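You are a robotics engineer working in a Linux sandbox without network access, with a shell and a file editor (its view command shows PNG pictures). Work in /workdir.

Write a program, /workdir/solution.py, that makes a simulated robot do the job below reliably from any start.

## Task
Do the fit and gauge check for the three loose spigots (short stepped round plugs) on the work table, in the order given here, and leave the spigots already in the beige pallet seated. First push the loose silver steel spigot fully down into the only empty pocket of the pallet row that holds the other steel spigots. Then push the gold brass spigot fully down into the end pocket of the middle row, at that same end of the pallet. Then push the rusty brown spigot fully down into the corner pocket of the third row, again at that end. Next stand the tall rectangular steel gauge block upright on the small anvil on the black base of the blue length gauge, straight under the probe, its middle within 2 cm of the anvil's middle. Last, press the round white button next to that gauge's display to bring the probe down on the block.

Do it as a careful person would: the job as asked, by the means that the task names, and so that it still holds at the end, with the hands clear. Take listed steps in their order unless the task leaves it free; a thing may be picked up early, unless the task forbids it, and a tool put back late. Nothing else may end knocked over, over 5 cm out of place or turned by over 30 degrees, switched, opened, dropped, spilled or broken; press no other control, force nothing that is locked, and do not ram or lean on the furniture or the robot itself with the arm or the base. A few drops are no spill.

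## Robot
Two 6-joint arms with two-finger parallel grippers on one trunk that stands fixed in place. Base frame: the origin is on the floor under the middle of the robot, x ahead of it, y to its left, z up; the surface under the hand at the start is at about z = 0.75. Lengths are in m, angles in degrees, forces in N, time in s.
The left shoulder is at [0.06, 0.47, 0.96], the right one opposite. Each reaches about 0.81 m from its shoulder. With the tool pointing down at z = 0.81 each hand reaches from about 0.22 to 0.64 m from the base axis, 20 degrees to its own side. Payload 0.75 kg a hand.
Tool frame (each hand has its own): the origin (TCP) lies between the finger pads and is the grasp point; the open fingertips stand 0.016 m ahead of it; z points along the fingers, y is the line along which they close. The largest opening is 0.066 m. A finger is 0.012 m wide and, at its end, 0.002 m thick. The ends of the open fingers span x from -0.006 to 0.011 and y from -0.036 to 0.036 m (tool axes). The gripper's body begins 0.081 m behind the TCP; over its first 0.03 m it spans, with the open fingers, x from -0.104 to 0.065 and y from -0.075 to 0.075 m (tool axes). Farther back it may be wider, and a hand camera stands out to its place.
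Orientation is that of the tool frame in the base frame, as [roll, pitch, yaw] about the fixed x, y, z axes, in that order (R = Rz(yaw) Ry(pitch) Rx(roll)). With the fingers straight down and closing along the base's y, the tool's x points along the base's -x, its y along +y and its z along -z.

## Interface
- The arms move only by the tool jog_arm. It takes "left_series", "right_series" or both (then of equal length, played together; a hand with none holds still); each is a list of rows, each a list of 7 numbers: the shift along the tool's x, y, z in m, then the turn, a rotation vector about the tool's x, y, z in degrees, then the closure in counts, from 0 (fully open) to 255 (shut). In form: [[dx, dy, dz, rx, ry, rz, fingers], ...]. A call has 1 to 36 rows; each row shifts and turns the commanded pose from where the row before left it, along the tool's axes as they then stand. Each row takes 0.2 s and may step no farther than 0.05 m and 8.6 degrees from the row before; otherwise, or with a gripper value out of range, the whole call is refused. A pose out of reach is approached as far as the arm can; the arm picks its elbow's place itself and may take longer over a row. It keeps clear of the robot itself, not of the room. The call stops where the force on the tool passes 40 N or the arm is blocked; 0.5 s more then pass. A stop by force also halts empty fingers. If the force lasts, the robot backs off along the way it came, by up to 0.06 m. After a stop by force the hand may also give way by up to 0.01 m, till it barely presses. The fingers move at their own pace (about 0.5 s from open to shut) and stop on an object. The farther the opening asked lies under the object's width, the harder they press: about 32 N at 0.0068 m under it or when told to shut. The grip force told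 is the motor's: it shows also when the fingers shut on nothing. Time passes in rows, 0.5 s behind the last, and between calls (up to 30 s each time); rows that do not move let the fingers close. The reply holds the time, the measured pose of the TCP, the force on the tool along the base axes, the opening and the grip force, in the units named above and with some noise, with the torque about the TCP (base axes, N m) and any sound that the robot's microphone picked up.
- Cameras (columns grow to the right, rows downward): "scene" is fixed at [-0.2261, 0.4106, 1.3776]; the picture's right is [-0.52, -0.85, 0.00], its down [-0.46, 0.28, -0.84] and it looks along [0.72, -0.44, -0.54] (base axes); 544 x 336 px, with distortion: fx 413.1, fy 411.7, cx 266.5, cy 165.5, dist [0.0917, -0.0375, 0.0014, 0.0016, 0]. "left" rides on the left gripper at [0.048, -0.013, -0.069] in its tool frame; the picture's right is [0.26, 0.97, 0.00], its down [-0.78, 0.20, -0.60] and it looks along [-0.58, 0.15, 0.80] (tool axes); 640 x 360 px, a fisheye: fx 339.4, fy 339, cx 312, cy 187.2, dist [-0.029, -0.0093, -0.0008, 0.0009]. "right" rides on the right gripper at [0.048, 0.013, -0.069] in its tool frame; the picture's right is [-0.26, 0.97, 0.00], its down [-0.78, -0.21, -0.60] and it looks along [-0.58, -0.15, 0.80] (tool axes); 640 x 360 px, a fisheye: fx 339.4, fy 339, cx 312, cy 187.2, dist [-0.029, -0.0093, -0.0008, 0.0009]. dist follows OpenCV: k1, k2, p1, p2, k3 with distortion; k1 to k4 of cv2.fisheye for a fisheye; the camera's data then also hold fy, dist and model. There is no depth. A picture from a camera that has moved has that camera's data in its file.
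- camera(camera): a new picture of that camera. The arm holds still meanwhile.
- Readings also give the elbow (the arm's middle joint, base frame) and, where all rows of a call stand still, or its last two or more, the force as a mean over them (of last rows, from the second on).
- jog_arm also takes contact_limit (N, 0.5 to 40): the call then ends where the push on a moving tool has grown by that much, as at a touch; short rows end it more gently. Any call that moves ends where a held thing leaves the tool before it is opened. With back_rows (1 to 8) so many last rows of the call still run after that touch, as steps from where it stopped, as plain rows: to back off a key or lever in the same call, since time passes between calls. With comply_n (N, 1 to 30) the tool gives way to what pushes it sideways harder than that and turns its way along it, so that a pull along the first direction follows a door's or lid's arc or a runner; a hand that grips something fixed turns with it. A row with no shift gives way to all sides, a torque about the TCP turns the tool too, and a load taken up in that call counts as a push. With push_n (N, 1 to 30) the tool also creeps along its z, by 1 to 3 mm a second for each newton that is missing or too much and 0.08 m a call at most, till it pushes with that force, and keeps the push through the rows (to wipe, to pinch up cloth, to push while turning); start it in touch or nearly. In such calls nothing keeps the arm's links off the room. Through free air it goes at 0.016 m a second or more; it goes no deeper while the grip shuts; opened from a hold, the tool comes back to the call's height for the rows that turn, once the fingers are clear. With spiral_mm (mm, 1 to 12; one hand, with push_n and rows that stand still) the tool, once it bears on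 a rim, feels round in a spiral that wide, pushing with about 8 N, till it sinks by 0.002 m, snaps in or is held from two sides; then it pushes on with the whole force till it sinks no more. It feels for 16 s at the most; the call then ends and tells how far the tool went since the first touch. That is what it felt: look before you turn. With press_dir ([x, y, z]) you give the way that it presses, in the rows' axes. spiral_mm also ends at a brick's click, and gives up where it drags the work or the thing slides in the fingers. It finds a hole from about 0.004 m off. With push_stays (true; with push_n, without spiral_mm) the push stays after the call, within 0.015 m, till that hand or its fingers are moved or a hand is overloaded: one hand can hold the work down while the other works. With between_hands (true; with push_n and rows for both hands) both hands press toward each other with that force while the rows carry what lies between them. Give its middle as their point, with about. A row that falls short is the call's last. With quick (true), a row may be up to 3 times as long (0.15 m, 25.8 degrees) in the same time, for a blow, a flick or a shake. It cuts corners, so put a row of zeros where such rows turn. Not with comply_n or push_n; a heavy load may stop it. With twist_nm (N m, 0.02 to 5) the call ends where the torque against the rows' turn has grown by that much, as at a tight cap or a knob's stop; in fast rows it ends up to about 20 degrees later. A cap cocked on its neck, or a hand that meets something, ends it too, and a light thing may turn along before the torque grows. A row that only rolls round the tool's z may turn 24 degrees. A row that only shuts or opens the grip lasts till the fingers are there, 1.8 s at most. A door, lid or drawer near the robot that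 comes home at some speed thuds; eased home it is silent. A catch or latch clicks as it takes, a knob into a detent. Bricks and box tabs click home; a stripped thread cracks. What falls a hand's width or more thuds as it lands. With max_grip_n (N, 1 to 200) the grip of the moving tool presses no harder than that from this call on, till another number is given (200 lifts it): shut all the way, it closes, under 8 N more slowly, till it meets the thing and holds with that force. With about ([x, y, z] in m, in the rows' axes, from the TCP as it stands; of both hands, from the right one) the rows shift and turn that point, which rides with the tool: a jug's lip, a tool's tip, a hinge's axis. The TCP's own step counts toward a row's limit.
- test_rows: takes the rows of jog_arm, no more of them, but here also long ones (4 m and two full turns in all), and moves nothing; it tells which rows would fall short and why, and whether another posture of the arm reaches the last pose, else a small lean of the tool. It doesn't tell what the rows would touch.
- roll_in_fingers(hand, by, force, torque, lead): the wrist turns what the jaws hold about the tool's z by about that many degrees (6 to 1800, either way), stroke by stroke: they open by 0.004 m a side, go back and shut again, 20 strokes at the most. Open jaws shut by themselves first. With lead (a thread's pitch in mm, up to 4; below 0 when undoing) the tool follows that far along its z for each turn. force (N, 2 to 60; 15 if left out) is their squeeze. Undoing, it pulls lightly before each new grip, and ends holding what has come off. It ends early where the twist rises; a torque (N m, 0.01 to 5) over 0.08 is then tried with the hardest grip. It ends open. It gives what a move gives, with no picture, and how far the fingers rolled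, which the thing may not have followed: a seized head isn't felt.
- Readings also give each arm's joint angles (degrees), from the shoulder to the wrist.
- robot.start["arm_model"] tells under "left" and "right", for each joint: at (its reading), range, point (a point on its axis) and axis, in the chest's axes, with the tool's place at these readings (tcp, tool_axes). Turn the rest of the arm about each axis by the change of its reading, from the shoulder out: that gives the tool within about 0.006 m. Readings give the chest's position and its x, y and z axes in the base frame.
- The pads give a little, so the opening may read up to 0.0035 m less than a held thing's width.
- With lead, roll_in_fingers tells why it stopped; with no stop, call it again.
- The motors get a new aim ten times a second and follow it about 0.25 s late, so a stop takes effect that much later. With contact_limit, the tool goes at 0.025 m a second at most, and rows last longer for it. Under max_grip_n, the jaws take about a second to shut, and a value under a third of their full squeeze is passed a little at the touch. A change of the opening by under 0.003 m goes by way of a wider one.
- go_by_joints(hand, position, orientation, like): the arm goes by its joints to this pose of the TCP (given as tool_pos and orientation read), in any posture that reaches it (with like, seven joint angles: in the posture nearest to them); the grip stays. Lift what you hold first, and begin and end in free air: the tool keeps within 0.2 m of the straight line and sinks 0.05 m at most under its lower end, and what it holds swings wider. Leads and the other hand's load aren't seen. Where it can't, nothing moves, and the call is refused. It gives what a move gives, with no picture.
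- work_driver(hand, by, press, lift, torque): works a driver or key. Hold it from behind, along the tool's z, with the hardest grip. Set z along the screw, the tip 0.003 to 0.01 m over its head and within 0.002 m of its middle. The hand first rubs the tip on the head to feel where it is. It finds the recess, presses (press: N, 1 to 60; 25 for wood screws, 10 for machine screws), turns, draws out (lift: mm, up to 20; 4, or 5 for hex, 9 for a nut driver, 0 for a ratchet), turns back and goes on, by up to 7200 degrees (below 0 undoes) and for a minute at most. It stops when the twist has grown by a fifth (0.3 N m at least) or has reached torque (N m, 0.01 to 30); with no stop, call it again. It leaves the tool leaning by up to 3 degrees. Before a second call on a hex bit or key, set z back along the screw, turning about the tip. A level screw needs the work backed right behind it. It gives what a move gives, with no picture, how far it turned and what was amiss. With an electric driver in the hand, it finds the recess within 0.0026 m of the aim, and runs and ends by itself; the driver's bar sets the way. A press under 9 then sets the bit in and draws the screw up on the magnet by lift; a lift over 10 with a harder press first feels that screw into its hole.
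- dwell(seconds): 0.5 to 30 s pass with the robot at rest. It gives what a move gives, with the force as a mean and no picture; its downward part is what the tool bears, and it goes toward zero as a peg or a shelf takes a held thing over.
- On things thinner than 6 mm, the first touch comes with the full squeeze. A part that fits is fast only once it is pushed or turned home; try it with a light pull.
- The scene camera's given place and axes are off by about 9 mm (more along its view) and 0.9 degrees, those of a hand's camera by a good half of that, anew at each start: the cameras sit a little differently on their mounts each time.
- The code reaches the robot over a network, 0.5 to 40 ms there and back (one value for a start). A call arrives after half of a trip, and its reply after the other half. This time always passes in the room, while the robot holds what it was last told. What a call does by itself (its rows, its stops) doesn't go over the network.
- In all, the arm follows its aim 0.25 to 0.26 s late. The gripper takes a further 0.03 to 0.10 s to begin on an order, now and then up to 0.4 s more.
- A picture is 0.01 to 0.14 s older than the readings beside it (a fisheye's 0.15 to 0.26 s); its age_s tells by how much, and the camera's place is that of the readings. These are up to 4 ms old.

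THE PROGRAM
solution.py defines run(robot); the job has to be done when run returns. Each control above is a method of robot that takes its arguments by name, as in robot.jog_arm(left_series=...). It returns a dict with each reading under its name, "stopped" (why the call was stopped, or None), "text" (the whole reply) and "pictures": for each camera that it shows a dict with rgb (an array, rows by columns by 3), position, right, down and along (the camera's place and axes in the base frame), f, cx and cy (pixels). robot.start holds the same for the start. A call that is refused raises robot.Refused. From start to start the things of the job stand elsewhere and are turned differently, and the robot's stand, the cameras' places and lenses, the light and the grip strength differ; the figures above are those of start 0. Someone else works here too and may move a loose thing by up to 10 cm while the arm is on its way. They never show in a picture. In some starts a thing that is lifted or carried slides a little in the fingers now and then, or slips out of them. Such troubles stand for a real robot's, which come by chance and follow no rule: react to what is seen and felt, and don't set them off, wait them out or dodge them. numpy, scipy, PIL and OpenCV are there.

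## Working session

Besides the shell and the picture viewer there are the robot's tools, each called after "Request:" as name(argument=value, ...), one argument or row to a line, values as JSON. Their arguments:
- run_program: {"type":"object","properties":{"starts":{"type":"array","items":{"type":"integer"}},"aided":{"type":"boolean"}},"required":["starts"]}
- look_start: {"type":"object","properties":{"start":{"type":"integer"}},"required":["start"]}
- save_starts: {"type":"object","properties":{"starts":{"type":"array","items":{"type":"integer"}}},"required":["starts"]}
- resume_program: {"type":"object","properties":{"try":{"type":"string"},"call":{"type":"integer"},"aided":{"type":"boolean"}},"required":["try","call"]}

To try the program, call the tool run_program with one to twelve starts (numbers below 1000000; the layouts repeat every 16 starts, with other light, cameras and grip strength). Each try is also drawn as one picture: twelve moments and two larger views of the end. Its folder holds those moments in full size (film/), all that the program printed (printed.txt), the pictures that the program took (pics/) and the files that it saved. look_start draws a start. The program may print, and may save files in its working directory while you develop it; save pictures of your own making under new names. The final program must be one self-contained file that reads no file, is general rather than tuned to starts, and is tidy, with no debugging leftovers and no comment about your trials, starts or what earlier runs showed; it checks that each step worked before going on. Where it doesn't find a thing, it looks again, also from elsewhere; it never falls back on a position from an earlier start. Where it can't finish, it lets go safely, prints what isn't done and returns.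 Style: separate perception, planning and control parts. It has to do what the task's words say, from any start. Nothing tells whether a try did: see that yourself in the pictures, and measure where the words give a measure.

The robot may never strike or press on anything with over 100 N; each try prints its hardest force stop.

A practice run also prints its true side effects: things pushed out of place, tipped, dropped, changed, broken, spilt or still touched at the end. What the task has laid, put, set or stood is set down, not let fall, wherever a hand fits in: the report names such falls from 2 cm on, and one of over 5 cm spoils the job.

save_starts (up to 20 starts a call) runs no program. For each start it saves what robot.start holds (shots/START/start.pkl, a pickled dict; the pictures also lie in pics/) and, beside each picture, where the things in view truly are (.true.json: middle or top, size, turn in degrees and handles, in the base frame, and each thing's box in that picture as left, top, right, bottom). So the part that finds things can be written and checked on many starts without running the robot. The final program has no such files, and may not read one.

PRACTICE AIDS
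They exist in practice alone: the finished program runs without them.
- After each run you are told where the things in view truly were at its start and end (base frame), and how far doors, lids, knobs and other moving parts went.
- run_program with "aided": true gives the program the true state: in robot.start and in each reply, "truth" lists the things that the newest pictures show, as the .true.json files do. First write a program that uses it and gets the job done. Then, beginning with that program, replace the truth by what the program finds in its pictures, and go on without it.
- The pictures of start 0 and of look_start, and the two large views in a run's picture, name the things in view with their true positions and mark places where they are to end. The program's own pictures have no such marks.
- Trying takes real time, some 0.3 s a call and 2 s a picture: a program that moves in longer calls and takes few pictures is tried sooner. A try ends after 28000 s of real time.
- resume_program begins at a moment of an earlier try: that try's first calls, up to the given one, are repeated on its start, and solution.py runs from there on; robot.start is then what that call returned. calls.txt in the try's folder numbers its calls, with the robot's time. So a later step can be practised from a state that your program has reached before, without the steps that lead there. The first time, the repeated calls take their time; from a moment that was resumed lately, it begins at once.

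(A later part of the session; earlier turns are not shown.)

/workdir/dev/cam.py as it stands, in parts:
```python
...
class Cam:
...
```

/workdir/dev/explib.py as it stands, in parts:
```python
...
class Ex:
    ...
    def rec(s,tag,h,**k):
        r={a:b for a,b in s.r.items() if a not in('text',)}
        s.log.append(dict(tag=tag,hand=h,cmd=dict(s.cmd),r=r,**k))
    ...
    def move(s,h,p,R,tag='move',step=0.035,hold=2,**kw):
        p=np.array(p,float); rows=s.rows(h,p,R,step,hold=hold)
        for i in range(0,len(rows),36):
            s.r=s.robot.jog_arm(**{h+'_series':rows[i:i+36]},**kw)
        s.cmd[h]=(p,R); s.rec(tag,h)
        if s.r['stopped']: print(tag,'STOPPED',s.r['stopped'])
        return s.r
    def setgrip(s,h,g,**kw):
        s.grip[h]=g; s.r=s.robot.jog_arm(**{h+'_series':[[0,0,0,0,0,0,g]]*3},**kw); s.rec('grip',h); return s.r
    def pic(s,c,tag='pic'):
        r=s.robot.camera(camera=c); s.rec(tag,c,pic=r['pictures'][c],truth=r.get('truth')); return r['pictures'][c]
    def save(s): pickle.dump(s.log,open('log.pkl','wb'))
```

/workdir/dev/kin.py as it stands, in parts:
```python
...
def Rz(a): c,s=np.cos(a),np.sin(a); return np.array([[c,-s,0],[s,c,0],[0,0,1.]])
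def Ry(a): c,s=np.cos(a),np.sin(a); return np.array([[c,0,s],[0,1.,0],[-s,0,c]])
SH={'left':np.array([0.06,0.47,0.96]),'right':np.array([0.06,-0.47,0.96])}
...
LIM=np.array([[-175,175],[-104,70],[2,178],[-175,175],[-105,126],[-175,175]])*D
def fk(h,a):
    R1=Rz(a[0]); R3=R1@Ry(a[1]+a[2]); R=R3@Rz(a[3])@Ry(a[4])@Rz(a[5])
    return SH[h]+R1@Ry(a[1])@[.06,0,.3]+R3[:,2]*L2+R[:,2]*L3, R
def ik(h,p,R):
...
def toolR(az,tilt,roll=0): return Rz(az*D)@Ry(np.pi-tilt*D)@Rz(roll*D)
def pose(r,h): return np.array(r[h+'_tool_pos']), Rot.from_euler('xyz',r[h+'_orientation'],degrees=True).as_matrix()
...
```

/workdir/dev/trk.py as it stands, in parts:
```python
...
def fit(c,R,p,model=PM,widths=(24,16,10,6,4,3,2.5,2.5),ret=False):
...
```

View /workdir/v/a.png

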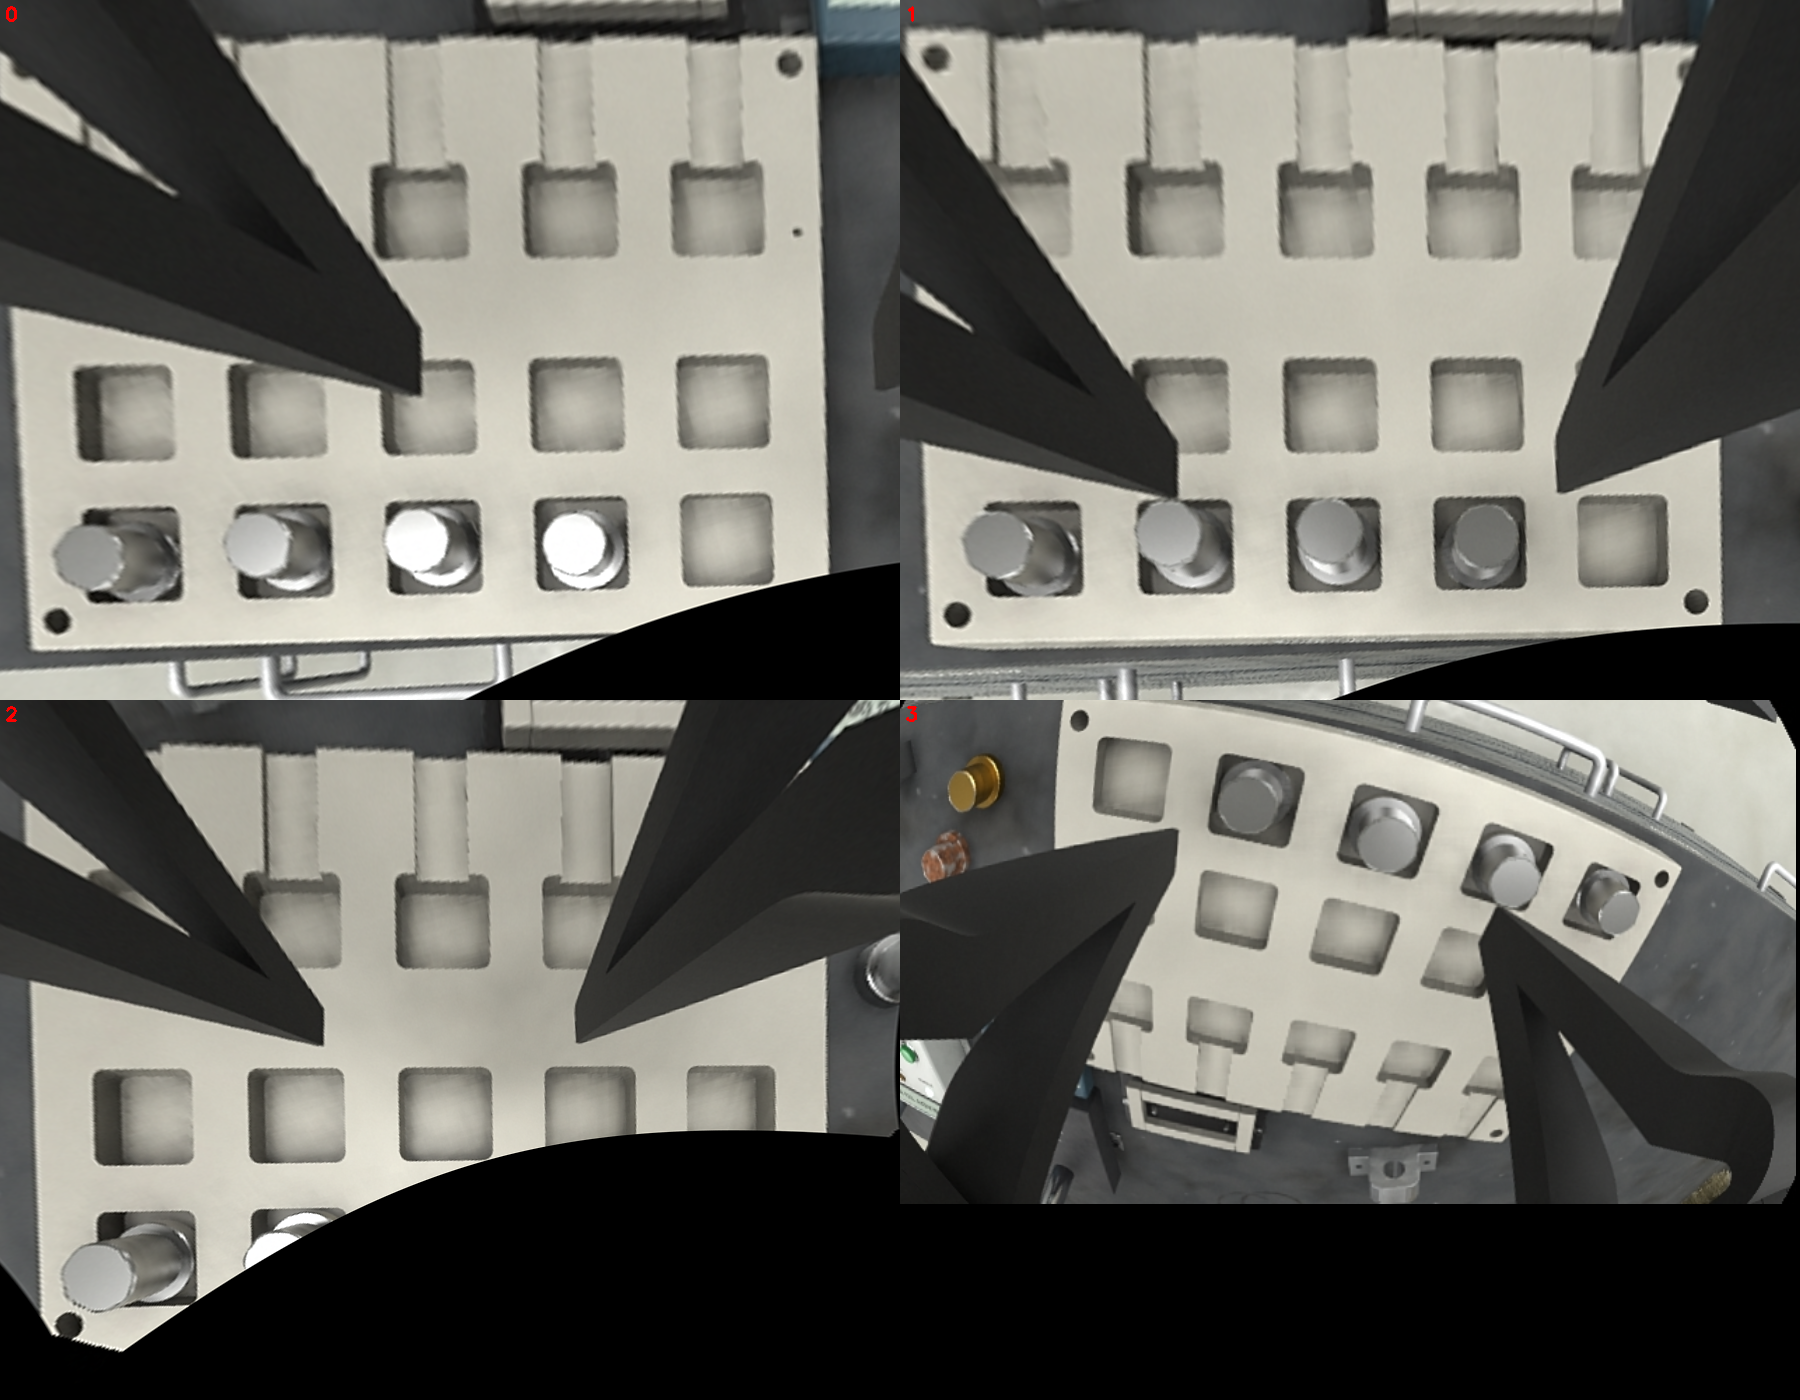

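```bash
cd /workdir/dev; cat > cal.py <<'E'
from trk import *
import pickle
from scipy.optimize import least_squares
def mount(h):
    s=1 if h=='right' else -1
    return s
def obs(path,h,pp,yaw):
    L=pickle.load(open(path,'rb')); P=[l for l in L if 'pic' in l and l['hand']==h]
    Rp=Rz(yaw*D); O=[]
    for i,l in enumerate(P):
        c=Cam(l['pic'])
        try: R,p,info=fit(c,Rp.T@c.R,Rp.T@(c.p-pp))
        except Exception as e: continue
        if info['n']<50 or info['n']<.75*info['of']: continue
        tp,tR=pose(l['r'],h)
        O.append(dict(i=i,c=c,R=R,p=p,cov=info['cov'],tp=tp,tR=tR,a=ik(h,tp,tR),n=info['n']))
    return O
def grav(h,a):
    out=[]
    def U(a):
        R1=Rz(a[0]); e=R1@Ry(a[1])@[.06,0,.3]; R3=R1@Ry(a[1]+a[2]); R=R3@Rz(a[3])@Ry(a[4])@Rz(a[5]); w=e+R3[:,2]*.3
        return 9.81*(0.8*e[2]*.65+0.75*(e+R3[:,2]*.15)[2]+0.75*(w+R@[-.01,0,.085])[2])
    return np.array([-(U(a+1e-5*v)-U(a))/1e-5 for v in np.eye(6)])
def solve(O,h,pp,yaw,flex=False,extra=False,free=True):
    def pred(x,o):
        a=o['a']+x[:6]+(x[16:22]*grav(h,o['a']) if flex else 0)
        p,R=fk(h,a); 
        cp=o['tR'].T@(o['c'].p-o['tp']); cR=o['tR'].T@o['c'].R
        P=p+R@(cp+x[6:9]); RR=R@Rot.from_rotvec(x[9:12]).as_matrix()@cR
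        Rp=Rz(yaw*D+x[12]); return Rp.T@RR, Rp.T@(P-pp-x[13:16])
    sig=np.r_[[.04]*6,[.005]*3,[.03]*3,.005,[.0005]*3 if not free else [.01]*3,[.01]*6]
    def res(x,raw=False):
        out=[]
        for o in O:
            R,p=pred(x,o); e=np.r_[o['R'].T@(p-o['p']),Rot.from_matrix(o['R'].T@R).as_rotvec()]
            C=o['cov']+np.diag([.0002**2]*3+[.001**2]*3)
            out.append(e if raw else np.linalg.solve(np.linalg.cholesky(C),e))
        return np.array(out) if raw else np.r_[np.concatenate(out),x/sig]
    s=least_squares(res,np.zeros(22),x_scale=sig); x=s.x; e=res(x,True); sd=np.sqrt(np.diag(np.linalg.inv(s.jac.T@s.jac)))
    print('n',len(O),'cost',round(s.cost,1),'dq',np.round(x[:6]/D,2),'+-',np.round(sd[:6]/D,2),'\n  mount',np.round(x[6:9]*1e3,1),np.round(x[9:12]/D,2),'pal',np.round(x[12]/D,2),np.round(x[13:16]*1e3,1),'flex',np.round(x[16:]/D,2),'rms',np.round(np.sqrt((e**2).mean(0))*np.r_[[1e3]*3,[1/D]*3],2))
    return x,e
if __name__=='__main__':
    pp=np.array([.43,.426,.78]); O=obs('../runs/004_start0/log.pkl','left',pp,-1)
    solve(O,'left',pp,-1); solve(O,'left',pp,-1,free=False); x,e=solve(O,'left',pp,-1,True,free=False); print(np.round(e*np.r_[[1e3]*3,[1/D]*3],2))
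E
python3 cal.py
```

```text
n 17 cost 79.1 dq [ 1.05 -0.3   0.03 -2.24  0.72  2.08] +- [0.28 0.05 0.05 0.04 0.06 1.34] 
  mount [-2.   1.7  1.6] [-0.16 -0.16  1.2 ] pal -0.02 [-0.8  0.5  2.1] flex [0. 0. 0. 0. 0. 0.] rms [0.23 0.88 0.85 0.3  0.11 0.09]
n 17 cost 84.5 dq [ 0.98 -0.23  0.02 -2.22  0.65  2.12] +- [0.08 0.04 0.05 0.04 0.06 1.34] 
  mount [-2.1  1.8  2.2] [-0.16 -0.14  1.15] pal -0.09 [-0.6  0.1  1. ] flex [0. 0. 0. 0. 0. 0.] rms [0.22 0.9  0.93 0.3  0.11 0.09]
n 17 cost 72.1 dq [ 1.04  0.23 -0.12 -2.21  0.71  2.15] +- [0.08 0.11 0.11 0.05 0.07 1.34] 
  mount [-1.7  1.6  1.6] [-0.1  -0.25  1.15] pal -0.06 [-0.4  0.1  0.9] flex [-0.   -0.05  0.01  0.16 -0.46  0.01] rms [0.26 0.9  0.75 0.26 0.08 0.09]
[[-0.37 -0.49  0.47  0.01  0.03  0.04]
 [-0.02  0.2   0.1   0.04 -0.06  0.03]
 [-0.31 -0.25  0.03 -0.07  0.02  0.04]
 [-0.26 -0.35  0.16 -0.09  0.03  0.06]
 [ 0.06 -0.47  0.17 -0.16  0.01  0.03]
 [-0.24  0.17  0.07  0.1   0.05  0.03]
 [-0.02  1.16 -0.13  0.27  0.05 -0.18]
 [ 0.62  2.02  1.12  0.67 -0.02 -0.19]
 [ 0.08  0.63 -0.23  0.07  0.02  0.04]
 [ 0.12 -0.28 -0.44 -0.15 -0.05  0.03]
 [ 0.04  0.19  0.16 -0.01 -0.04 -0.04]
 [ 0.33 -1.38  0.26 -0.26 -0.07  0.1 ]
 [ 0.28 -0.08 -0.41 -0.01 -0.07 -0.04]
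 [ 0.12 -1.25 -0.19 -0.27 -0.06  0.11]
 [-0.16  1.27  1.22  0.34  0.02 -0.07]
 [-0.34  1.37  2.46  0.51  0.3   0.1 ]
 [ 0.28  0.01 -0.23 -0.01 -0.01 -0.08]]
```

```bash
cd /workdir/dev; cat > fr.py <<'E'
from cal import *
def jac(h,a):
    p,R=fk(h,a); J=np.zeros((6,6))
    for i in range(6):
        b=a.copy(); b[i]+=1e-6; p2,R2=fk(h,b); J[:3,i]=(p2-p)/1e-6; J[3:,i]=Rot.from_matrix(R2@R.T).as_rotvec()/1e-6
    return J
if __name__=='__main__':
  L=pickle.load(open('../runs/004_start0/log.pkl','rb')); h='left'
  M=[l for l in L if l['tag']=='move' and l['hand']==h][:19]
  E=[];T=[];G=[];prev=None
  for l in M:
    r=l['r']; a=ik(h,*pose(r,h)); c=ik(h,*l['cmd'][h]); w=np.r_[r[h+'_mean force'],r[h+'_torque']]
    t=jac(h,a).T@w; E.append((a-c)/D);T.append(t);G.append(grav(h,a))
    print(np.round(E[-1],2),np.round(t,2),np.round(G[-1][[1,2,4]],2), None if prev is None else np.round((a-prev)/D)); prev=a
  E,T,G=map(np.array,(E,T,G))
  for j in range(6):
    A=np.c_[T[:,j],G[:,j],np.ones(len(T))]; x=np.linalg.lstsq(A,E[:,j],rcond=None)[0]; print(j,np.round(x,3),np.std(A@x-E[:,j]).round(3))
E
python3 fr.py
```

```text
[ 0.07  1.04 -0.61 -0.11  0.68  0.2 ] [ 0.3  -0.48 -4.65  0.16 -2.39  0.02] [3.91 3.28 0.05] None
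[-0.02  1.   -0.95 -0.2   0.93  0.15] [-0.32 -0.34 -4.42 -0.11 -2.23  0.03] [2.68 3.12 0.06] [ 16. -10.  20.  -0. -10.  16.]
[-0.09 -0.33  0.36 -0.14  0.5  -0.01] [0.08 1.22 4.98 0.06 2.89 0.03] [4.27 2.87 0.05] [-18.  17.  -8.   0. -10. -18.]
[-0.13 -0.58 -0.34 -0.1   0.49 -0.07] [ 0.41 -2.09 -2.41  0.25 -0.24  0.06] [4.52 2.58 0.06] [ -0.   5.   4.   0. -10.  -0.]
[-0.09 -0.82 -0.15 -0.11  0.55 -0.01] [-0.04 -2.17 -2.52  0.   -0.37  0.02] [4.69 2.35 0.06] [ 0.  4.  2. -0. -6.  0.]
[-0.36 -0.66  0.6  -0.12  0.36 -0.39] [-0.13  1.13  5.21 -0.12  2.58 -0.04] [5.57 2.73 0.07] [  6.   5. -15.  -0.  11.  36.]
[-0.25 -0.39  0.22 -0.07  0.88 -0.09] [-0.38  1.15  5.4   0.03  3.24  0.03] [6.39 2.85 0.22] [  6.   8.  -7.  -3. -16.   8.]
[-0.25  1.66 -0.58  0.88  0.99 -1.24] [-0.16  0.77 -4.38 -0.09 -2.07  0.04] [5.8  2.81 0.34] [  1.  -6.  11.  -8. -18.   8.]
[-0.45  1.13  0.59 -0.23  0.37 -0.02] [-0.01  3.26  2.71 -0.13 -0.06 -0.03] [5.1  2.76 0.05] [ 14.  -7.  -0.  11.  37. -25.]
[-0.16  0.84 -0.57 -0.17  0.92  0.06] [ 0.37 -0.11 -4.41  0.19 -2.33  0.01] [3.69 2.41 0.06] [ -2. -11.  20.   0. -11.  -3.]
[ 0.21 -0.61  0.81 -0.16  0.08 -0.02] [ 0.15  1.41  5.25 -0.07  2.74 -0.06] [6.1  3.08 0.07] [-38.  18. -38.   0.  19.   2.]
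[ 0.17 -0.86 -0.15 -0.08  0.8  -0.09] [ 0.49 -2.56 -2.59  0.11 -0.43 -0.06] [6.39 2.8  0.08] [ -0.   6.   4.   0. -10.  -0.]
[ 0.2  -0.78 -0.18 -0.11  0.85 -0.03] [ 0.2  -2.92 -2.94 -0.07 -0.63 -0.09] [6.52 2.65 0.07] [ 0.  4.  1. -0. -4.  0.]
[ 0.13  1.51  0.87 -0.08  0.04 -0.02] [ 0.35  3.51  2.75  0.04  0.12 -0.06] [6.34 2.82 0.05] [-0. -4. -2.  0.  8.  0.]
[-0.03 -0.45  0.94 -0.35  0.27 -0.  ] [-0.14  1.26  5.52 -0.22  3.53 -0.09] [7.19 2.96 0.17] [  1.   9.  -9.   1. -11.   1.]
[-0.25  1.32 -0.37  0.12  0.37  0.  ] [-0.12 -1.15 -4.42 -0.01 -2.18 -0.04] [7.15 2.92 0.27] [ 10.  -0.   4.   3. -13.  -2.]
[-0.25  1.92  0.75  0.27 -0.12 -0.26] [-0.28  4.51  3.55 -0.1   0.75  0.02] [6.94 3.13 0.25] [-0. -5. -2. -1.  8.  1.]
[ 0.2  -0.31  0.61  0.22  0.2  -0.16] [0.02 2.06 6.27 0.09 4.   0.02] [7.6  3.28 0.07] [-20.   7. -22.  -4.  33.  11.]
[-0.05  2.01 -0.72  0.37  1.   -0.04] [-0.27  0.81 -4.73 -0.   -2.83  0.06] [6.96 2.96 0.26] [  0.  -4.  25.  -1. -39.   1.]
0 [ 0.357  0.    -0.083] 0.17
1 [ 0.258 -0.103  0.808] 0.893
2 [ 0.13  -0.191  0.578] 0.238
3 [0.208 7.451 0.073] 0.234
4 [-0.081  0.22   0.526] 0.285
5 [-1.32700e+00  3.78785e+02 -1.35000e-01] 0.264
```

```bash
cd /workdir/dev; cat >> explib.py <<'E'
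def jmove(x,h,a,tag='j',hold=2,**kw):
    p0,R0=x.cmd[h]; a0=ik(h,p0,R0); n=1
    while True:
        Q=[fk(h,a0+(a-a0)*i/n) for i in range(n+1)]
        rows=[[*map(float,Q[i][1].T@(Q[i+1][0]-Q[i][0])),*map(float,Rot.from_matrix(Q[i][1].T@Q[i+1][1]).as_rotvec()/D),x.grip[h]] for i in range(n)]
        if all(np.linalg.norm(r[:3])<.035 and np.linalg.norm(r[3:6])<8 for r in rows): break
        n+=1
    rows+=[[0,0,0,0,0,0,x.grip[h]]]*hold
    for i in range(0,len(rows),36):
        x.r=x.robot.jog_arm(**{h+'_series':rows[i:i+36]},**kw)
        for k in x.r:
            if 'reach' in k: print(tag,k,x.r[k])
    x.cmd[h]=Q[-1]; x.rec(tag,h)
    if x.r['stopped']: print(tag,'STOPPED',x.r['stopped'])
    return x.r
def radial(h,p): return np.arctan2(p[1]-SH[h][1],p[0]-SH[h][0])/D
E
cat > e2.py <<'E'
def run(robot):
    x=Ex(robot); h='right'
    x.move('left',(0.33,0.4,1.05),toolR(0,0))
    p=np.array([.36,-.05,.89]); a=ik(h,p,toolR(radial(h,p),10))
    jmove(x,h,a)
    for j,st in [(0,.12),(1,.3),(2,.25),(4,.15),(3,.15)]:
        out=[]; b=a.copy(); b[j]-=2*D; jmove(x,h,b); b[j]+=2*D; jmove(x,h,b)
        for k in [-1]*11+[1]*11:
            b[j]+=k*st*D; r=jmove(x,h,b,tag=f'j{j}',hold=1); m=ik(h,*pose(r,h)); out.append((round((b[j]-a[j])/D,2),round((m[j]-a[j])/D,2)))
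        print(j,' '.join(f'{u}:{v}' for u,v in out))
    for k in range(3):
        r=robot.dwell(seconds=3); print('dwell',np.round((ik(h,*pose(r,h))-a)/D,2))
    # contact test on the bare table
    p=np.array([.33,-.40,.83]); R=toolR(radial(h,p),0); jmove(x,h,ik(h,p+[0,0,.07],R)); x.setgrip(h,255); x.pic(h); r=x.move(h,p,R); print('above',r[h+'_tool_pos'],r[h+'_orientation'],r[h+'_mean force'])
    r=robot.jog_arm(right_series=[[0,0,.004,0,0,0,255]]*20,contact_limit=6); print('touch',r['stopped'],r[h+'_tool_pos'],r[h+'_orientation'],r[h+'_ft_force']); print(r['text'][-700:])
    r=robot.dwell(seconds=1); print('dwell',r[h+'_tool_pos'],r[h+'_orientation'],r[h+'_mean force'])
    r=robot.jog_arm(right_series=[[0,0,-.02,0,0,0,255]]*5+[[0,0,0,0,0,0,255]]*2); print('up .1',r['stopped'],r[h+'_tool_pos'],r[h+'_orientation'],r[h+'_ft_force'])
    r=robot.jog_arm(right_series=[[0,0,.02,0,0,0,255]]*2+[[0,0,0,0,0,0,255]]*2); print('down .04',r['stopped'],r[h+'_tool_pos'],r[h+'_orientation'],r[h+'_ft_force'])
    r=robot.jog_arm(right_series=[[0,0,.025,0,0,0,255]]*2+[[0,0,0,0,0,0,255]]*2); print('down .05',r['stopped'],r[h+'_tool_pos'],r[h+'_orientation'],r[h+'_ft_force'])
    for k in range(10):
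        r=robot.jog_arm(right_series=[[0,0,.003,0,0,0,255]]+[[0,0,0,0,0,0,255]]*2); print('down .003',r['stopped'],r[h+'_tool_pos'],r[h+'_orientation'],r[h+'_mean force'])
    r=robot.jog_arm(right_series=[[0,0,-.02,0,0,0,255]]*5+[[0,0,0,0,0,0,255]]*2); print('up .1',r['stopped'],r[h+'_tool_pos'],r[h+'_orientation'],r[h+'_ft_force'])
    x.save()
E
cat kin.py explib.py e2.py > ../solution.py
```

```text
(no output)
```

Request:
run_program(
  starts=[1],
  aided=true,
)

```text
start 1: the program ran to its end; ended at 159 s after 145 calls; force stops 1, the hardest at 41 N; side effects: none; picture: runs/005_start1/film.png
truly, at the start (base frame, m): steel spigot middle [0.41, -0.165, 0.765], turned 154.0 degrees; fifth front pallet pocket top [0.285, -0.005, 0.767], turned -90.0 degrees; brass spigot middle [0.27, -0.147, 0.765], turned -161.0 degrees; fifth middle pallet pocket top [0.353, -0.005, 0.767], turned -90.0 degrees; rusty spigot middle [0.342, -0.22, 0.765], turned -98.0 degrees; fifth back pallet pocket top [0.447, -0.005, 0.767], turned -90.0 degrees; gauge block middle [0.482, -0.256, 0.775], turned -163.0 degrees; gauge anvil top [0.65, -0.285, 0.785], turned -90.0 degrees; white measure button middle [0.556, -0.32, 0.776], slid to -0.0 (shut 0.0, open 0.004); steel spigot middle [0.285, 0.067, 0.783], turned -90.0 degrees; steel spigot middle [0.285, 0.139, 0.783], turned -90.0 degrees; parts pallet middle [0.385, 0.139, 0.765], turned -90.0 degrees; steel spigot middle [0.285, 0.211, 0.783], turned -90.0 degrees; gauge probe middle [0.65, -0.285, 0.975], slid to 0.0 (shut 0.0, open 0.11); steel spigot middle [0.285, 0.283, 0.783], turned -90.0 degrees; green wheel button middle [0.565, -0.445, 0.814], slid to -0.0 (shut 0.0, open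 0.004)
truly, at the end (base frame, m): steel spigot middle [0.41, -0.165, 0.765], turned 154.0 degrees; fifth front pallet pocket top [0.285, -0.005, 0.767], turned -90.0 degrees; brass spigot middle [0.27, -0.147, 0.765], turned -161.0 degrees; fifth middle pallet pocket top [0.353, -0.005, 0.767], turned -90.0 degrees; rusty spigot middle [0.342, -0.22, 0.765], turned -98.0 degrees; fifth back pallet pocket top [0.447, -0.005, 0.767], turned -90.0 degrees; gauge block middle [0.482, -0.256, 0.775], turned -163.0 degrees; gauge anvil top [0.65, -0.285, 0.785], turned -90.0 degrees; white measure button middle [0.556, -0.32, 0.776], slid to -0.0 (shut 0.0, open 0.004); third table drawer middle [0.37, -0.424, 0.63], slid to 0.0 (shut 0.0, open 0.34); red stop button middle [0.565, -0.5, 0.814], slid to -0.0 (shut 0.0, open 0.004); blue cycle button middle [0.565, -0.555, 0.814], slid to -0.0 (shut 0.0, open 0.004); steel spigot middle [0.285, 0.283, 0.783], turned -90.0 degrees; hatch switch middle [0.565, -0.625, 0.822], turned to 0.0 degrees (shut 0.0, open 90.0); yellow reset button middle [0.624, -0.555, 0.814], slid to -0.0 (shut 0.0, open 0.004); steel spigot middle [0.285, 0.211, 0.783], turned -90.0 degrees
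truly, parts that move: white measure button slides from 0 (shut) to 4 (open) mm: -0 at the start, -0 to -0 on the way, -0 at the end; gauge probe slides from 0 (shut) to 110 (open) mm: 0 at the start, 0 to 0 on the way, 0 at the end; green wheel button slides from 0 (shut) to 4 (open) mm: -0 at the start, -0 to -0 on the way, -0 at the end; red stop button slides from 0 (shut) to 4 (open) mm: -0 at the start, -0 to -0 on the way, -0 at the end; second table drawer slides from 0 (shut) to 340 (open) mm: 0 at the start, 0 to 0 on the way, 0 at the end; third table drawer slides from 0 (shut) to 340 (open) mm: 0 at the start, 0 to 0 on the way, 0 at the end; blue cycle button slides from 0 (shut) to 4 (open) mm: -0 at the start, -0 to -0 on the way, -0 at the end; hatch switch turns from 0 (shut) to 90 (open) degrees: 0 at the start, 0 to 0 on the way, 0 at the end

dwell [ 0.08  0.4   0.12 -0.24  0.38  0.16]
dwell [ 0.08  0.48  0.02 -0.24  0.5   0.16]
dwell [ 0.08  0.42  0.15 -0.24  0.33  0.16]
above [0.3314, -0.3987, 0.8364] [179.9, 0.3, -165.2] [3.16, 0.92, 6.26]
touch stopped in row 20 (right hand): the force on the tool changed by as much as was asked; the commanded pose now lies on the row's line, as far along as the tool got [0.3329, -0.3986, 0.7662] [179.7, 0.4, -165.2] [3.4, 1.4, 3.1]
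.7, 0.5, 88.8, 13.8]
left_elbow: [0.041, 0.4749, 1.2651]
right_tool_pos: [0.3329, -0.3986, 0.7662]
right_orientation: [179.7, 0.4, -165.2]
right_ft_force: [3.4, 1.4, 3.1]
right_torque: [-0.06, -0.02, 0.04]
right_finger_gap: 0.0
right_gripper_force: 23.0
right_joint angles: [14.5, 16.2, 0.0, 136.0, 0.6, 27.4, -1.0]
right_elbow: [0.1961, -0.4349, 1.2311]
right joints allow a turn about the tool's z of: [170.0, -170.0]
chest position: [-0.0003, 0.0002, 0.96]
chest axes: [[1.0, 0.0, 0.0001], [0.0, 1.0, -0.0001], [-0.0001, 0.0001, 1.0]]
stopped in row 20 (right hand): the force on the tool changed by as much as was asked; the commanded pose now lies on the row's line, as far along as the tool got
dwell [0.3328, -0.3986, 0.7663] [179.7, 0.4, -165.2] [3.78, 1.83, 0.95]
up .1 None [0.3269, -0.4003, 0.8592] [179.9, -0.9, -165.3] [-1.4, -0.1, -10.8]
down .04 None [0.3353, -0.398, 0.8296] [179.9, 0.9, -165.2] [3.1, 0.3, 7.5]
down .05 None [0.3362, -0.3976, 0.7803] [179.9, 1.0, -165.2] [3.7, 1.4, 6.7]
down .003 None [0.3358, -0.3979, 0.7768] [179.9, 0.8, -165.2] [2.51, 0.5, 6.23]
down .003 None [0.3359, -0.3979, 0.7737] [179.9, 0.9, -165.2] [3.95, 0.59, 6.49]
down .003 None [0.336, -0.3978, 0.7704] [179.9, 0.9, -165.2] [3.63, 0.91, 6.12]
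down .003 None [0.3354, -0.3978, 0.7677] [179.9, 0.8, -165.2] [2.15, 1.42, 6.26]
down .003 None [0.3356, -0.3981, 0.7663] [179.9, 0.8, -165.1] [-0.62, -0.86, 16.16]
down .003 None [0.3357, -0.3982, 0.7662] [179.9, 0.9, -165.1] [-3.06, -1.42, 26.12]
down .003 stopped in row 3 (right hand): the force on the tool passed its limit at 41 N (the readings are from after the stop); the commanded pose is now the measured one [0.336, -0.3991, 0.7666] [179.8, 1.0, -165.3] [-7.25, -2.09, 37.55]
down .003 None [0.3371, -0.3987, 0.7666] [179.8, 1.4, -165.3] [-0.81, -1.45, 9.95]
down .003 None [0.3372, -0.3988, 0.7665] [179.8, 1.4, -165.3] [-4.9, -2.79, 20.28]
down .003 None [0.3374, -0.3989, 0.7663] [179.8, 1.5, -165.3] [-8.52, -3.91, 32.33]
up .1 None [0.3286, -0.4006, 0.8505] [179.8, -0.2, -165.2] [-1.0, -2.0, -11.0]
```

```bash
cd /workdir; cut -c1-400 runs/005_start1/printed.txt | grep -v "^chest\|^left_\|^right_" | head -24
```

```text
0 -0.12:-0.19 -0.24:-0.18 -0.36:-0.19 -0.48:-0.37 -0.6:-0.44 -0.72:-0.6 -0.84:-0.72 -0.96:-0.85 -1.08:-0.91 -1.2:-1.02 -1.32:-1.14 -1.2:-1.14 -1.08:-1.14 -0.96:-1.05 -0.84:-0.95 -0.72:-0.93 -0.6:-0.8 -0.48:-0.64 -0.36:-0.57 -0.24:-0.43 -0.12:-0.25 0.0:-0.22
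1 -0.3:0.01 -0.6:0.01 -0.9:0.08 -1.2:0.05 -1.5:0.01 -1.8:-0.01 -2.1:-0.23 -2.4:-0.34 -2.7:-0.83 -3.0:-0.89 -3.3:-1.27 -3.0:-1.34 -2.7:-1.31 -2.4:-1.34 -2.1:-1.34 -1.8:-1.38 -1.5:-1.36 -1.2:-1.38 -0.9:-1.11 -0.6:-0.67 -0.3:-0.48 0.0:-0.3
2 -0.25:0.02 -0.5:-0.1 -0.75:-0.44 -1.0:-0.7 -1.25:-0.99 -1.5:-1.03 -1.75:-1.36 -2.0:-1.43 -2.25:-1.94 -2.5:-2.4 -2.75:-2.44 -2.5:-2.55 -2.25:-2.51 -2.0:-2.06 -1.75:-1.94 -1.5:-1.83 -1.25:-1.33 -1.0:-1.37 -0.75:-0.88 -0.5:-0.77 -0.25:-0.5 0.0:-0.34
4 -0.15:0.72 -0.3:0.44 -0.45:0.58 -0.6:0.57 -0.75:0.09 -0.9:0.05 -1.05:0.04 -1.2:-0.73 -1.35:-0.76 -1.5:-0.78 -1.65:-0.76 -1.5:-0.7 -1.35:-0.72 -1.2:-0.75 -1.05:-0.79 -0.9:-0.31 -0.75:-0.32 -0.6:-0.37 -0.45:-0.41 -0.3:0.31 -0.15:0.31 0.0:0.31
3 -0.15:-0.1 -0.3:-0.2 -0.45:-0.64 -0.6:-0.73 -0.75:-0.73 -0.9:-0.73 -1.05:-1.42 -1.2:-1.3 -1.35:-1.3 -1.5:-1.81 -1.65:-1.8 -1.5:-1.92 -1.35:-1.47 -1.2:-1.47 -1.05:-1.47 -0.9:-1.03 -0.75:-1.03 -0.6:-1.03 -0.45:-0.62 -0.3:-0.64 -0.15:-0.66 0.0:-0.24
dwell [ 0.08  0.4   0.12 -0.24  0.38  0.16]
dwell [ 0.08  0.48  0.02 -0.24  0.5   0.16]
dwell [ 0.08  0.42  0.15 -0.24  0.33  0.16]
above [0.3314, -0.3987, 0.8364] [179.9, 0.3, -165.2] [3.16, 0.92, 6.26]
touch stopped in row 20 (right hand): the force on the tool changed by as much as was asked; the commanded pose now lies on the row's line, as far along as the tool got [0.3329, -0.3986, 0.7662] [179.7, 0.4, -165.2] [3.4, 1.4, 3.1]
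.7, 0.5, 88.8, 13.8]
right joints allow a turn about the tool's z of: [170.0, -170.0]
stopped in row 20 (right hand): the force on the tool changed by as much as was asked; the commanded pose now lies on the row's line, as far along as the tool got
dwell [0.3328, -0.3986, 0.7663] [179.7, 0.4, -165.2] [3.78, 1.83, 0.95]
up .1 None [0.3269, -0.4003, 0.8592] [179.9, -0.9, -165.3] [-1.4, -0.1, -10.8]
down .04 None [0.3353, -0.398, 0.8296] [179.9, 0.9, -165.2] [3.1, 0.3, 7.5]
down .05 None [0.3362, -0.3976, 0.7803] [179.9, 1.0, -165.2] [3.7, 1.4, 6.7]
down .003 None [0.3358, -0.3979, 0.7768] [179.9, 0.8, -165.2] [2.51, 0.5, 6.23]
down .003 None [0.3359, -0.3979, 0.7737] [179.9, 0.9, -165.2] [3.95, 0.59, 6.49]
down .003 None [0.336, -0.3978, 0.7704] [179.9, 0.9, -165.2] [3.63, 0.91, 6.12]
down .003 None [0.3354, -0.3978, 0.7677] [179.9, 0.8, -165.2] [2.15, 1.42, 6.26]
down .003 None [0.3356, -0.3981, 0.7663] [179.9, 0.8, -165.1] [-0.62, -0.86, 16.16]
down .003 None [0.3357, -0.3982, 0.7662] [179.9, 0.9, -165.1] [-3.06, -1.42, 26.12]
down .003 stopped in row 3 (right hand): the force on the tool passed its limit at 41 N (the readings are from after the stop); the commanded pose is now the measured one [0.336, -0.3991, 0.7666] [179.8, 1.0, -165.3] [-7.25, -2.09, 37.55]
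```

```bash
cd /workdir/dev; cat > e3.py <<'E'
def run(robot):
    x=Ex(robot); T={}
    for t in robot.start['truth']: T.setdefault(t['name'],t)
    pf=np.array(T['fifth front pallet pocket']['top']); pb=np.array(T['fifth back pallet pocket']['top']); an=np.array(T['gauge anvil']['top'])
    u=(pb-pf)/np.linalg.norm(pb-pf); v=np.cross([0,0,1],u); Z=np.array([0,0,1.]); yaw=np.arctan2(u[1],u[0])/D
    h='left' if an[1]>0 else 'right'; o='right' if h=='left' else 'left'; sg=1 if h=='left' else -1
    jmove(x,o,ik(o,np.array([.33,-sg*.5,1.05]),toolR(0,0)))
    r=robot.go_by_joints(hand=h,position=[float(k) for k in x.cmd[h][0]],orientation=[180,0,180]); print('gbj',r['clock'],r[h+'_tool_pos'],r[h+'_orientation'],x.cmd[h][0],r['text'][-300:]); x.r=r
    def go(p,daz,tilt,roll=0,cams=()):
        a=ik(h,p,toolR(radial(h,p)+daz,tilt,roll))
        if a is None or (a<LIM[:,0]+.03).any() or (a>LIM[:,1]-.03).any() or abs(a[4])<10*D: print('skip',p,daz,tilt,roll,None if a is None else np.round(a/D)); return
        jmove(x,h,a); x.pic(h)
        for c in cams: x.pic(c)
    P=pf+.05*u
    go(P-.05*v+.22*Z,0,10); go(P-.03*v+.15*Z,0,15,40); go(P-.03*v+.15*Z,0,15,-50); go(P-.03*v+.15*Z,0,15,-100);go(P+.05*v+.14*Z,0,20,-150); go(P+.05*v+.14*Z,-15,35,-180,['scene']); go(P+.05*v+.14*Z,-30,35,-180); go(P+.05*v+.14*Z,15,35,180); go(P+.05*v+.14*Z,0,20,90); go(P+.08*Z,0,25,0); go(P-.05*v+.12*Z,20,25,0); go(P-.05*v+.12*Z,-20,25,0)
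    def goa(p,az,tilt,roll=0,cams=()): go(p,yaw+az-radial(h,p),tilt,roll,cams)
    goa(an-.24*u+.2*Z,0,10); goa(an-.2*u+.15*Z,0,30,0,['scene']); goa(an-.2*u+.12*v+.2*Z,-30,45); goa(an-.2*u+.24*Z,0,55); goa(an-.2*u-.1*v+.2*Z,30,45); goa(an-.22*u+.2*Z,0,10)
    p=an-.24*u+.2*Z; go(p,0,10,90); 
    for d,z in [(.2,.16),(.16,.1),(.12,.06),(.08,.05),(.05,.05),(.2,.16)]:
        go(an-d*u+z*Z,20,38,180,['scene'] if d<.06 else [])
    for g in [60,120,140,160,255,0]:
        x.setgrip(h,g); x.pic(h); print(g,x.r[h+'_finger_gap'],x.r[h+'_gripper_force'])
    x.save()
E
cat kin.py explib.py e3.py > ../solution.py
```

```text
(no output)
```

Request:
run_program(
  starts=[10,11],
  aided=true,
)

```text
start 10: the program ran to its end; ended at 78 s after 68 calls; force stops 0; side effects: none; picture: runs/006_start10/film.png
truly, at the start (base frame, m): steel spigot middle [0.37, -0.259, 0.765], turned -48.0 degrees; fifth front pallet pocket top [0.285, -0.114, 0.767], turned -90.0 degrees; brass spigot middle [0.276, -0.275, 0.765], turned 179.0 degrees; fifth middle pallet pocket top [0.353, -0.114, 0.767], turned -90.0 degrees; rusty spigot middle [0.283, -0.382, 0.765], turned 45.0 degrees; fifth back pallet pocket top [0.447, -0.114, 0.767], turned -90.0 degrees; gauge block middle [0.46, -0.249, 0.775], turned -16.0 degrees; gauge anvil top [0.65, -0.285, 0.785], turned -90.0 degrees; white measure button middle [0.556, -0.32, 0.776], slid to -0.0 (shut 0.0, open 0.004); steel spigot middle [0.285, -0.042, 0.783], turned -90.0 degrees; steel spigot middle [0.285, 0.03, 0.783], turned -90.0 degrees; steel spigot middle [0.285, 0.102, 0.783], turned -90.0 degrees; parts pallet middle [0.385, 0.03, 0.765], turned -90.0 degrees; steel spigot middle [0.285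, 0.174, 0.783], turned -90.0 degrees; gauge probe middle [0.65, -0.285, 0.975], slid to 0.0 (shut 0.0, open 0.11); green wheel button middle [0.565, -0.445, 0.814], slid to -0.0 (shut 0.0, open 0.004)
truly, at the end (base frame, m): steel spigot middle [0.37, -0.259, 0.765], turned -48.0 degrees; fifth front pallet pocket top [0.285, -0.114, 0.767], turned -90.0 degrees; brass spigot middle [0.276, -0.275, 0.765], turned 179.0 degrees; fifth middle pallet pocket top [0.353, -0.114, 0.767], turned -90.0 degrees; rusty spigot middle [0.283, -0.382, 0.765], turned 45.0 degrees; fifth back pallet pocket top [0.447, -0.114, 0.767], turned -90.0 degrees; gauge block middle [0.46, -0.249, 0.775], turned -16.0 degrees; gauge anvil top [0.65, -0.285, 0.785], turned -90.0 degrees; white measure button middle [0.556, -0.32, 0.776], slid to -0.0 (shut 0.0, open 0.004); gauge probe middle [0.65, -0.285, 0.975], slid to 0.0 (shut 0.0, open 0.11); green wheel button middle [0.565, -0.445, 0.814], slid to -0.0 (shut 0.0, open 0.004); red stop button middle [0.565, -0.5, 0.814], slid to -0.0 (shut 0.0, open 0.004); blue cycle button middle [0.565, -0.555, 0.814], slid to -0.0 (shut 0.0, open 0.004); steel spigot middle [0.285, -0.042, 0.783], turned -90.0 degrees; yellow reset button middle [0.624, -0.555, 0.814], slid to -0.0 (shut 0.0, open 0.004); third table drawer middle [0.37, -0.424, 0.63], slid to 0.0 (shut 0.0, open 0.34)
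truly, parts that move: white measure button slides from 0 (shut) to 4 (open) mm: -0 at the start, -0 to -0 on the way, -0 at the end; gauge probe slides from 0 (shut) to 110 (open) mm: 0 at the start, 0 to 0 on the way, 0 at the end; green wheel button slides from 0 (shut) to 4 (open) mm: -0 at the start, -0 to -0 on the way, -0 at the end; red stop button slides from 0 (shut) to 4 (open) mm: -0 at the start, -0 to -0 on the way, -0 at the end; blue cycle button slides from 0 (shut) to 4 (open) mm: -0 at the start, -0 to -0 on the way, -0 at the end; yellow reset button slides from 0 (shut) to 4 (open) mm: -0 at the start, -0 to -0 on the way, -0 at the end; first table drawer slides from 0 (shut) to 340 (open) mm: 0 at the start, 0 to 0 on the way, 0 at the end; second table drawer slides from 0 (shut) to 340 (open) mm: 0 at the start, 0 to 0 on the way, 0 at the end
gbj 5.7 [0.3622, -0.3976, 1.0878] [-179.8, -0.3, -179.9] [ 0.3619 -0.3977  1.0898] [4.6, 0.8, 7.0]
right_torque: [-0.06, 0.31, 0.04]
right_finger_gap: 0.066
right_gripper_force: 0.0
right_joint angles: [13.5, -8.8, 0.0, 94.6, -0.1, 94.6, 13.4]
right_elbow: [0.0729, -0.4672, 1.266]
chest position: [0.0, 0.0001, 0.9601]
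chest axes: [[1.0, 0.0, 0.0], [0.0, 1.0, 0.0], [0.0, 0.0, 1.0]]
60 0.0501 0.0
120 0.0351 0.0
140 0.03 0.0
160 0.0249 0.1
255 0.0 22.7
0 0.0657 0.0

start 11: the program ran to its end; ended at 76 s after 68 calls; force stops 0; side effects: none; picture: runs/006_start11/film.png
truly, at the start (base frame, m): steel spigot middle [0.464, 0.14, 0.765], turned -110.0 degrees; fifth front pallet pocket top [0.335, 0.323, 0.767], turned -90.0 degrees; brass spigot middle [0.302, 0.172, 0.765], turned 11.0 degrees; fifth middle pallet pocket top [0.403, 0.323, 0.767], turned -90.0 degrees; rusty spigot middle [0.312, 0.046, 0.765], turned 8.0 degrees; fifth back pallet pocket top [0.497, 0.323, 0.767], turned -90.0 degrees; gauge block middle [0.4, 0.178, 0.775], turned -153.0 degrees; gauge anvil top [0.7, 0.165, 0.785], turned -90.0 degrees; white measure button middle [0.606, 0.13, 0.776], slid to -0.0 (shut 0.0, open 0.004); steel spigot middle [0.335, 0.395, 0.783], turned -90.0 degrees; steel spigot middle [0.335, 0.467, 0.783], turned -90.0 degrees; green wheel button middle [0.615, 0.005, 0.814], slid to -0.0 (shut 0.0, open 0.004); red stop button middle [0.615, -0.05, 0.814], slid to -0.0 (shut 0.0, open 0.004); third table drawer middle [0.42, 0.026, 0.63], slid to 0.0 (shut 0.0, open 0.34); parts pallet middle [0.435, 0.467, 0.765], turned -90.0 degrees; steel spigot middle [0.335, 0.539, 0.783], turned -90.0 degrees
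truly, at the end (base frame, m): steel spigot middle [0.464, 0.14, 0.765], turned -110.0 degrees; fifth front pallet pocket top [0.335, 0.323, 0.767], turned -90.0 degrees; brass spigot middle [0.302, 0.172, 0.765], turned 11.0 degrees; fifth middle pallet pocket top [0.403, 0.323, 0.767], turned -90.0 degrees; rusty spigot middle [0.312, 0.046, 0.765], turned 8.0 degrees; fifth back pallet pocket top [0.497, 0.323, 0.767], turned -90.0 degrees; gauge block middle [0.4, 0.178, 0.775], turned -153.0 degrees; gauge anvil top [0.7, 0.165, 0.785], turned -90.0 degrees; white measure button middle [0.606, 0.13, 0.776], slid to -0.0 (shut 0.0, open 0.004); gauge probe middle [0.7, 0.165, 0.975], slid to 0.0 (shut 0.0, open 0.11); green wheel button middle [0.615, 0.005, 0.814], slid to -0.0 (shut 0.0, open 0.004); vice jaw middle [0.289, -0.54, 0.82], slid to 0.0 (shut 0.0, open 0.08); red stop button middle [0.615, -0.05, 0.814], slid to -0.0 (shut 0.0, open 0.004); vice screw bar middle [0.215, -0.54, 0.796], turned to 0.0 degrees (shut 0.0, open 200.0); steel spigot middle [0.335, 0.395, 0.783], turned -90.0 degrees; blue cycle button middle [0.615, -0.105, 0.814], slid to -0.0 (shut 0.0, open 0.004)
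truly, parts that move: white measure button slides from 0 (shut) to 4 (open) mm: -0 at the start, -0 to -0 on the way, -0 at the end; green wheel button slides from 0 (shut) to 4 (open) mm: -0 at the start, -0 to -0 on the way, -0 at the end; red stop button slides from 0 (shut) to 4 (open) mm: -0 at the start, -0 to -0 on the way, -0 at the end; third table drawer slides from 0 (shut) to 340 (open) mm: 0 at the start, 0 to 0 on the way, 0 at the end; vice jaw slides from 0 (shut) to 80 (open) mm: 0 at the start, 0 to 0 on the way, 0 at the end; vice screw bar turns from 0 (shut) to 200 (open) degrees: 0 at the start, 0 to 0 on the way, 0 at the end; punch tip slides from 0 (shut) to 14 (open) mm: -0 at the start, -0 to -0 on the way, -0 at the end; gauge probe slides from 0 (shut) to 110 (open) mm: 0 at the start, 0 to 0 on the way, 0 at the end
gbj 5.9 [0.3305, 0.3287, 1.1206] [179.8, -0.5, -180.0] [0.3306 0.3286 1.1222]  -0.2, 4.8]
right_torque: [-0.07, 0.33, -0.01]
right_finger_gap: 0.066
right_gripper_force: 0.0
right_joint angles: [-6.7, -15.3, 0.0, 107.9, 0.5, 88.9, -6.8]
right_elbow: [0.038, -0.4668, 1.2651]
chest position: [0.0002, -0.0001, 0.96]
chest axes: [[1.0, 0.0, 0.0], [0.0, 1.0, 0.0], [0.0, 0.0, 1.0]]
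60 0.0499 0.0
120 0.035 0.1
140 0.0299 0.0
160 0.0251 0.1
255 0.0 16.6
0 0.0658 0.2
```

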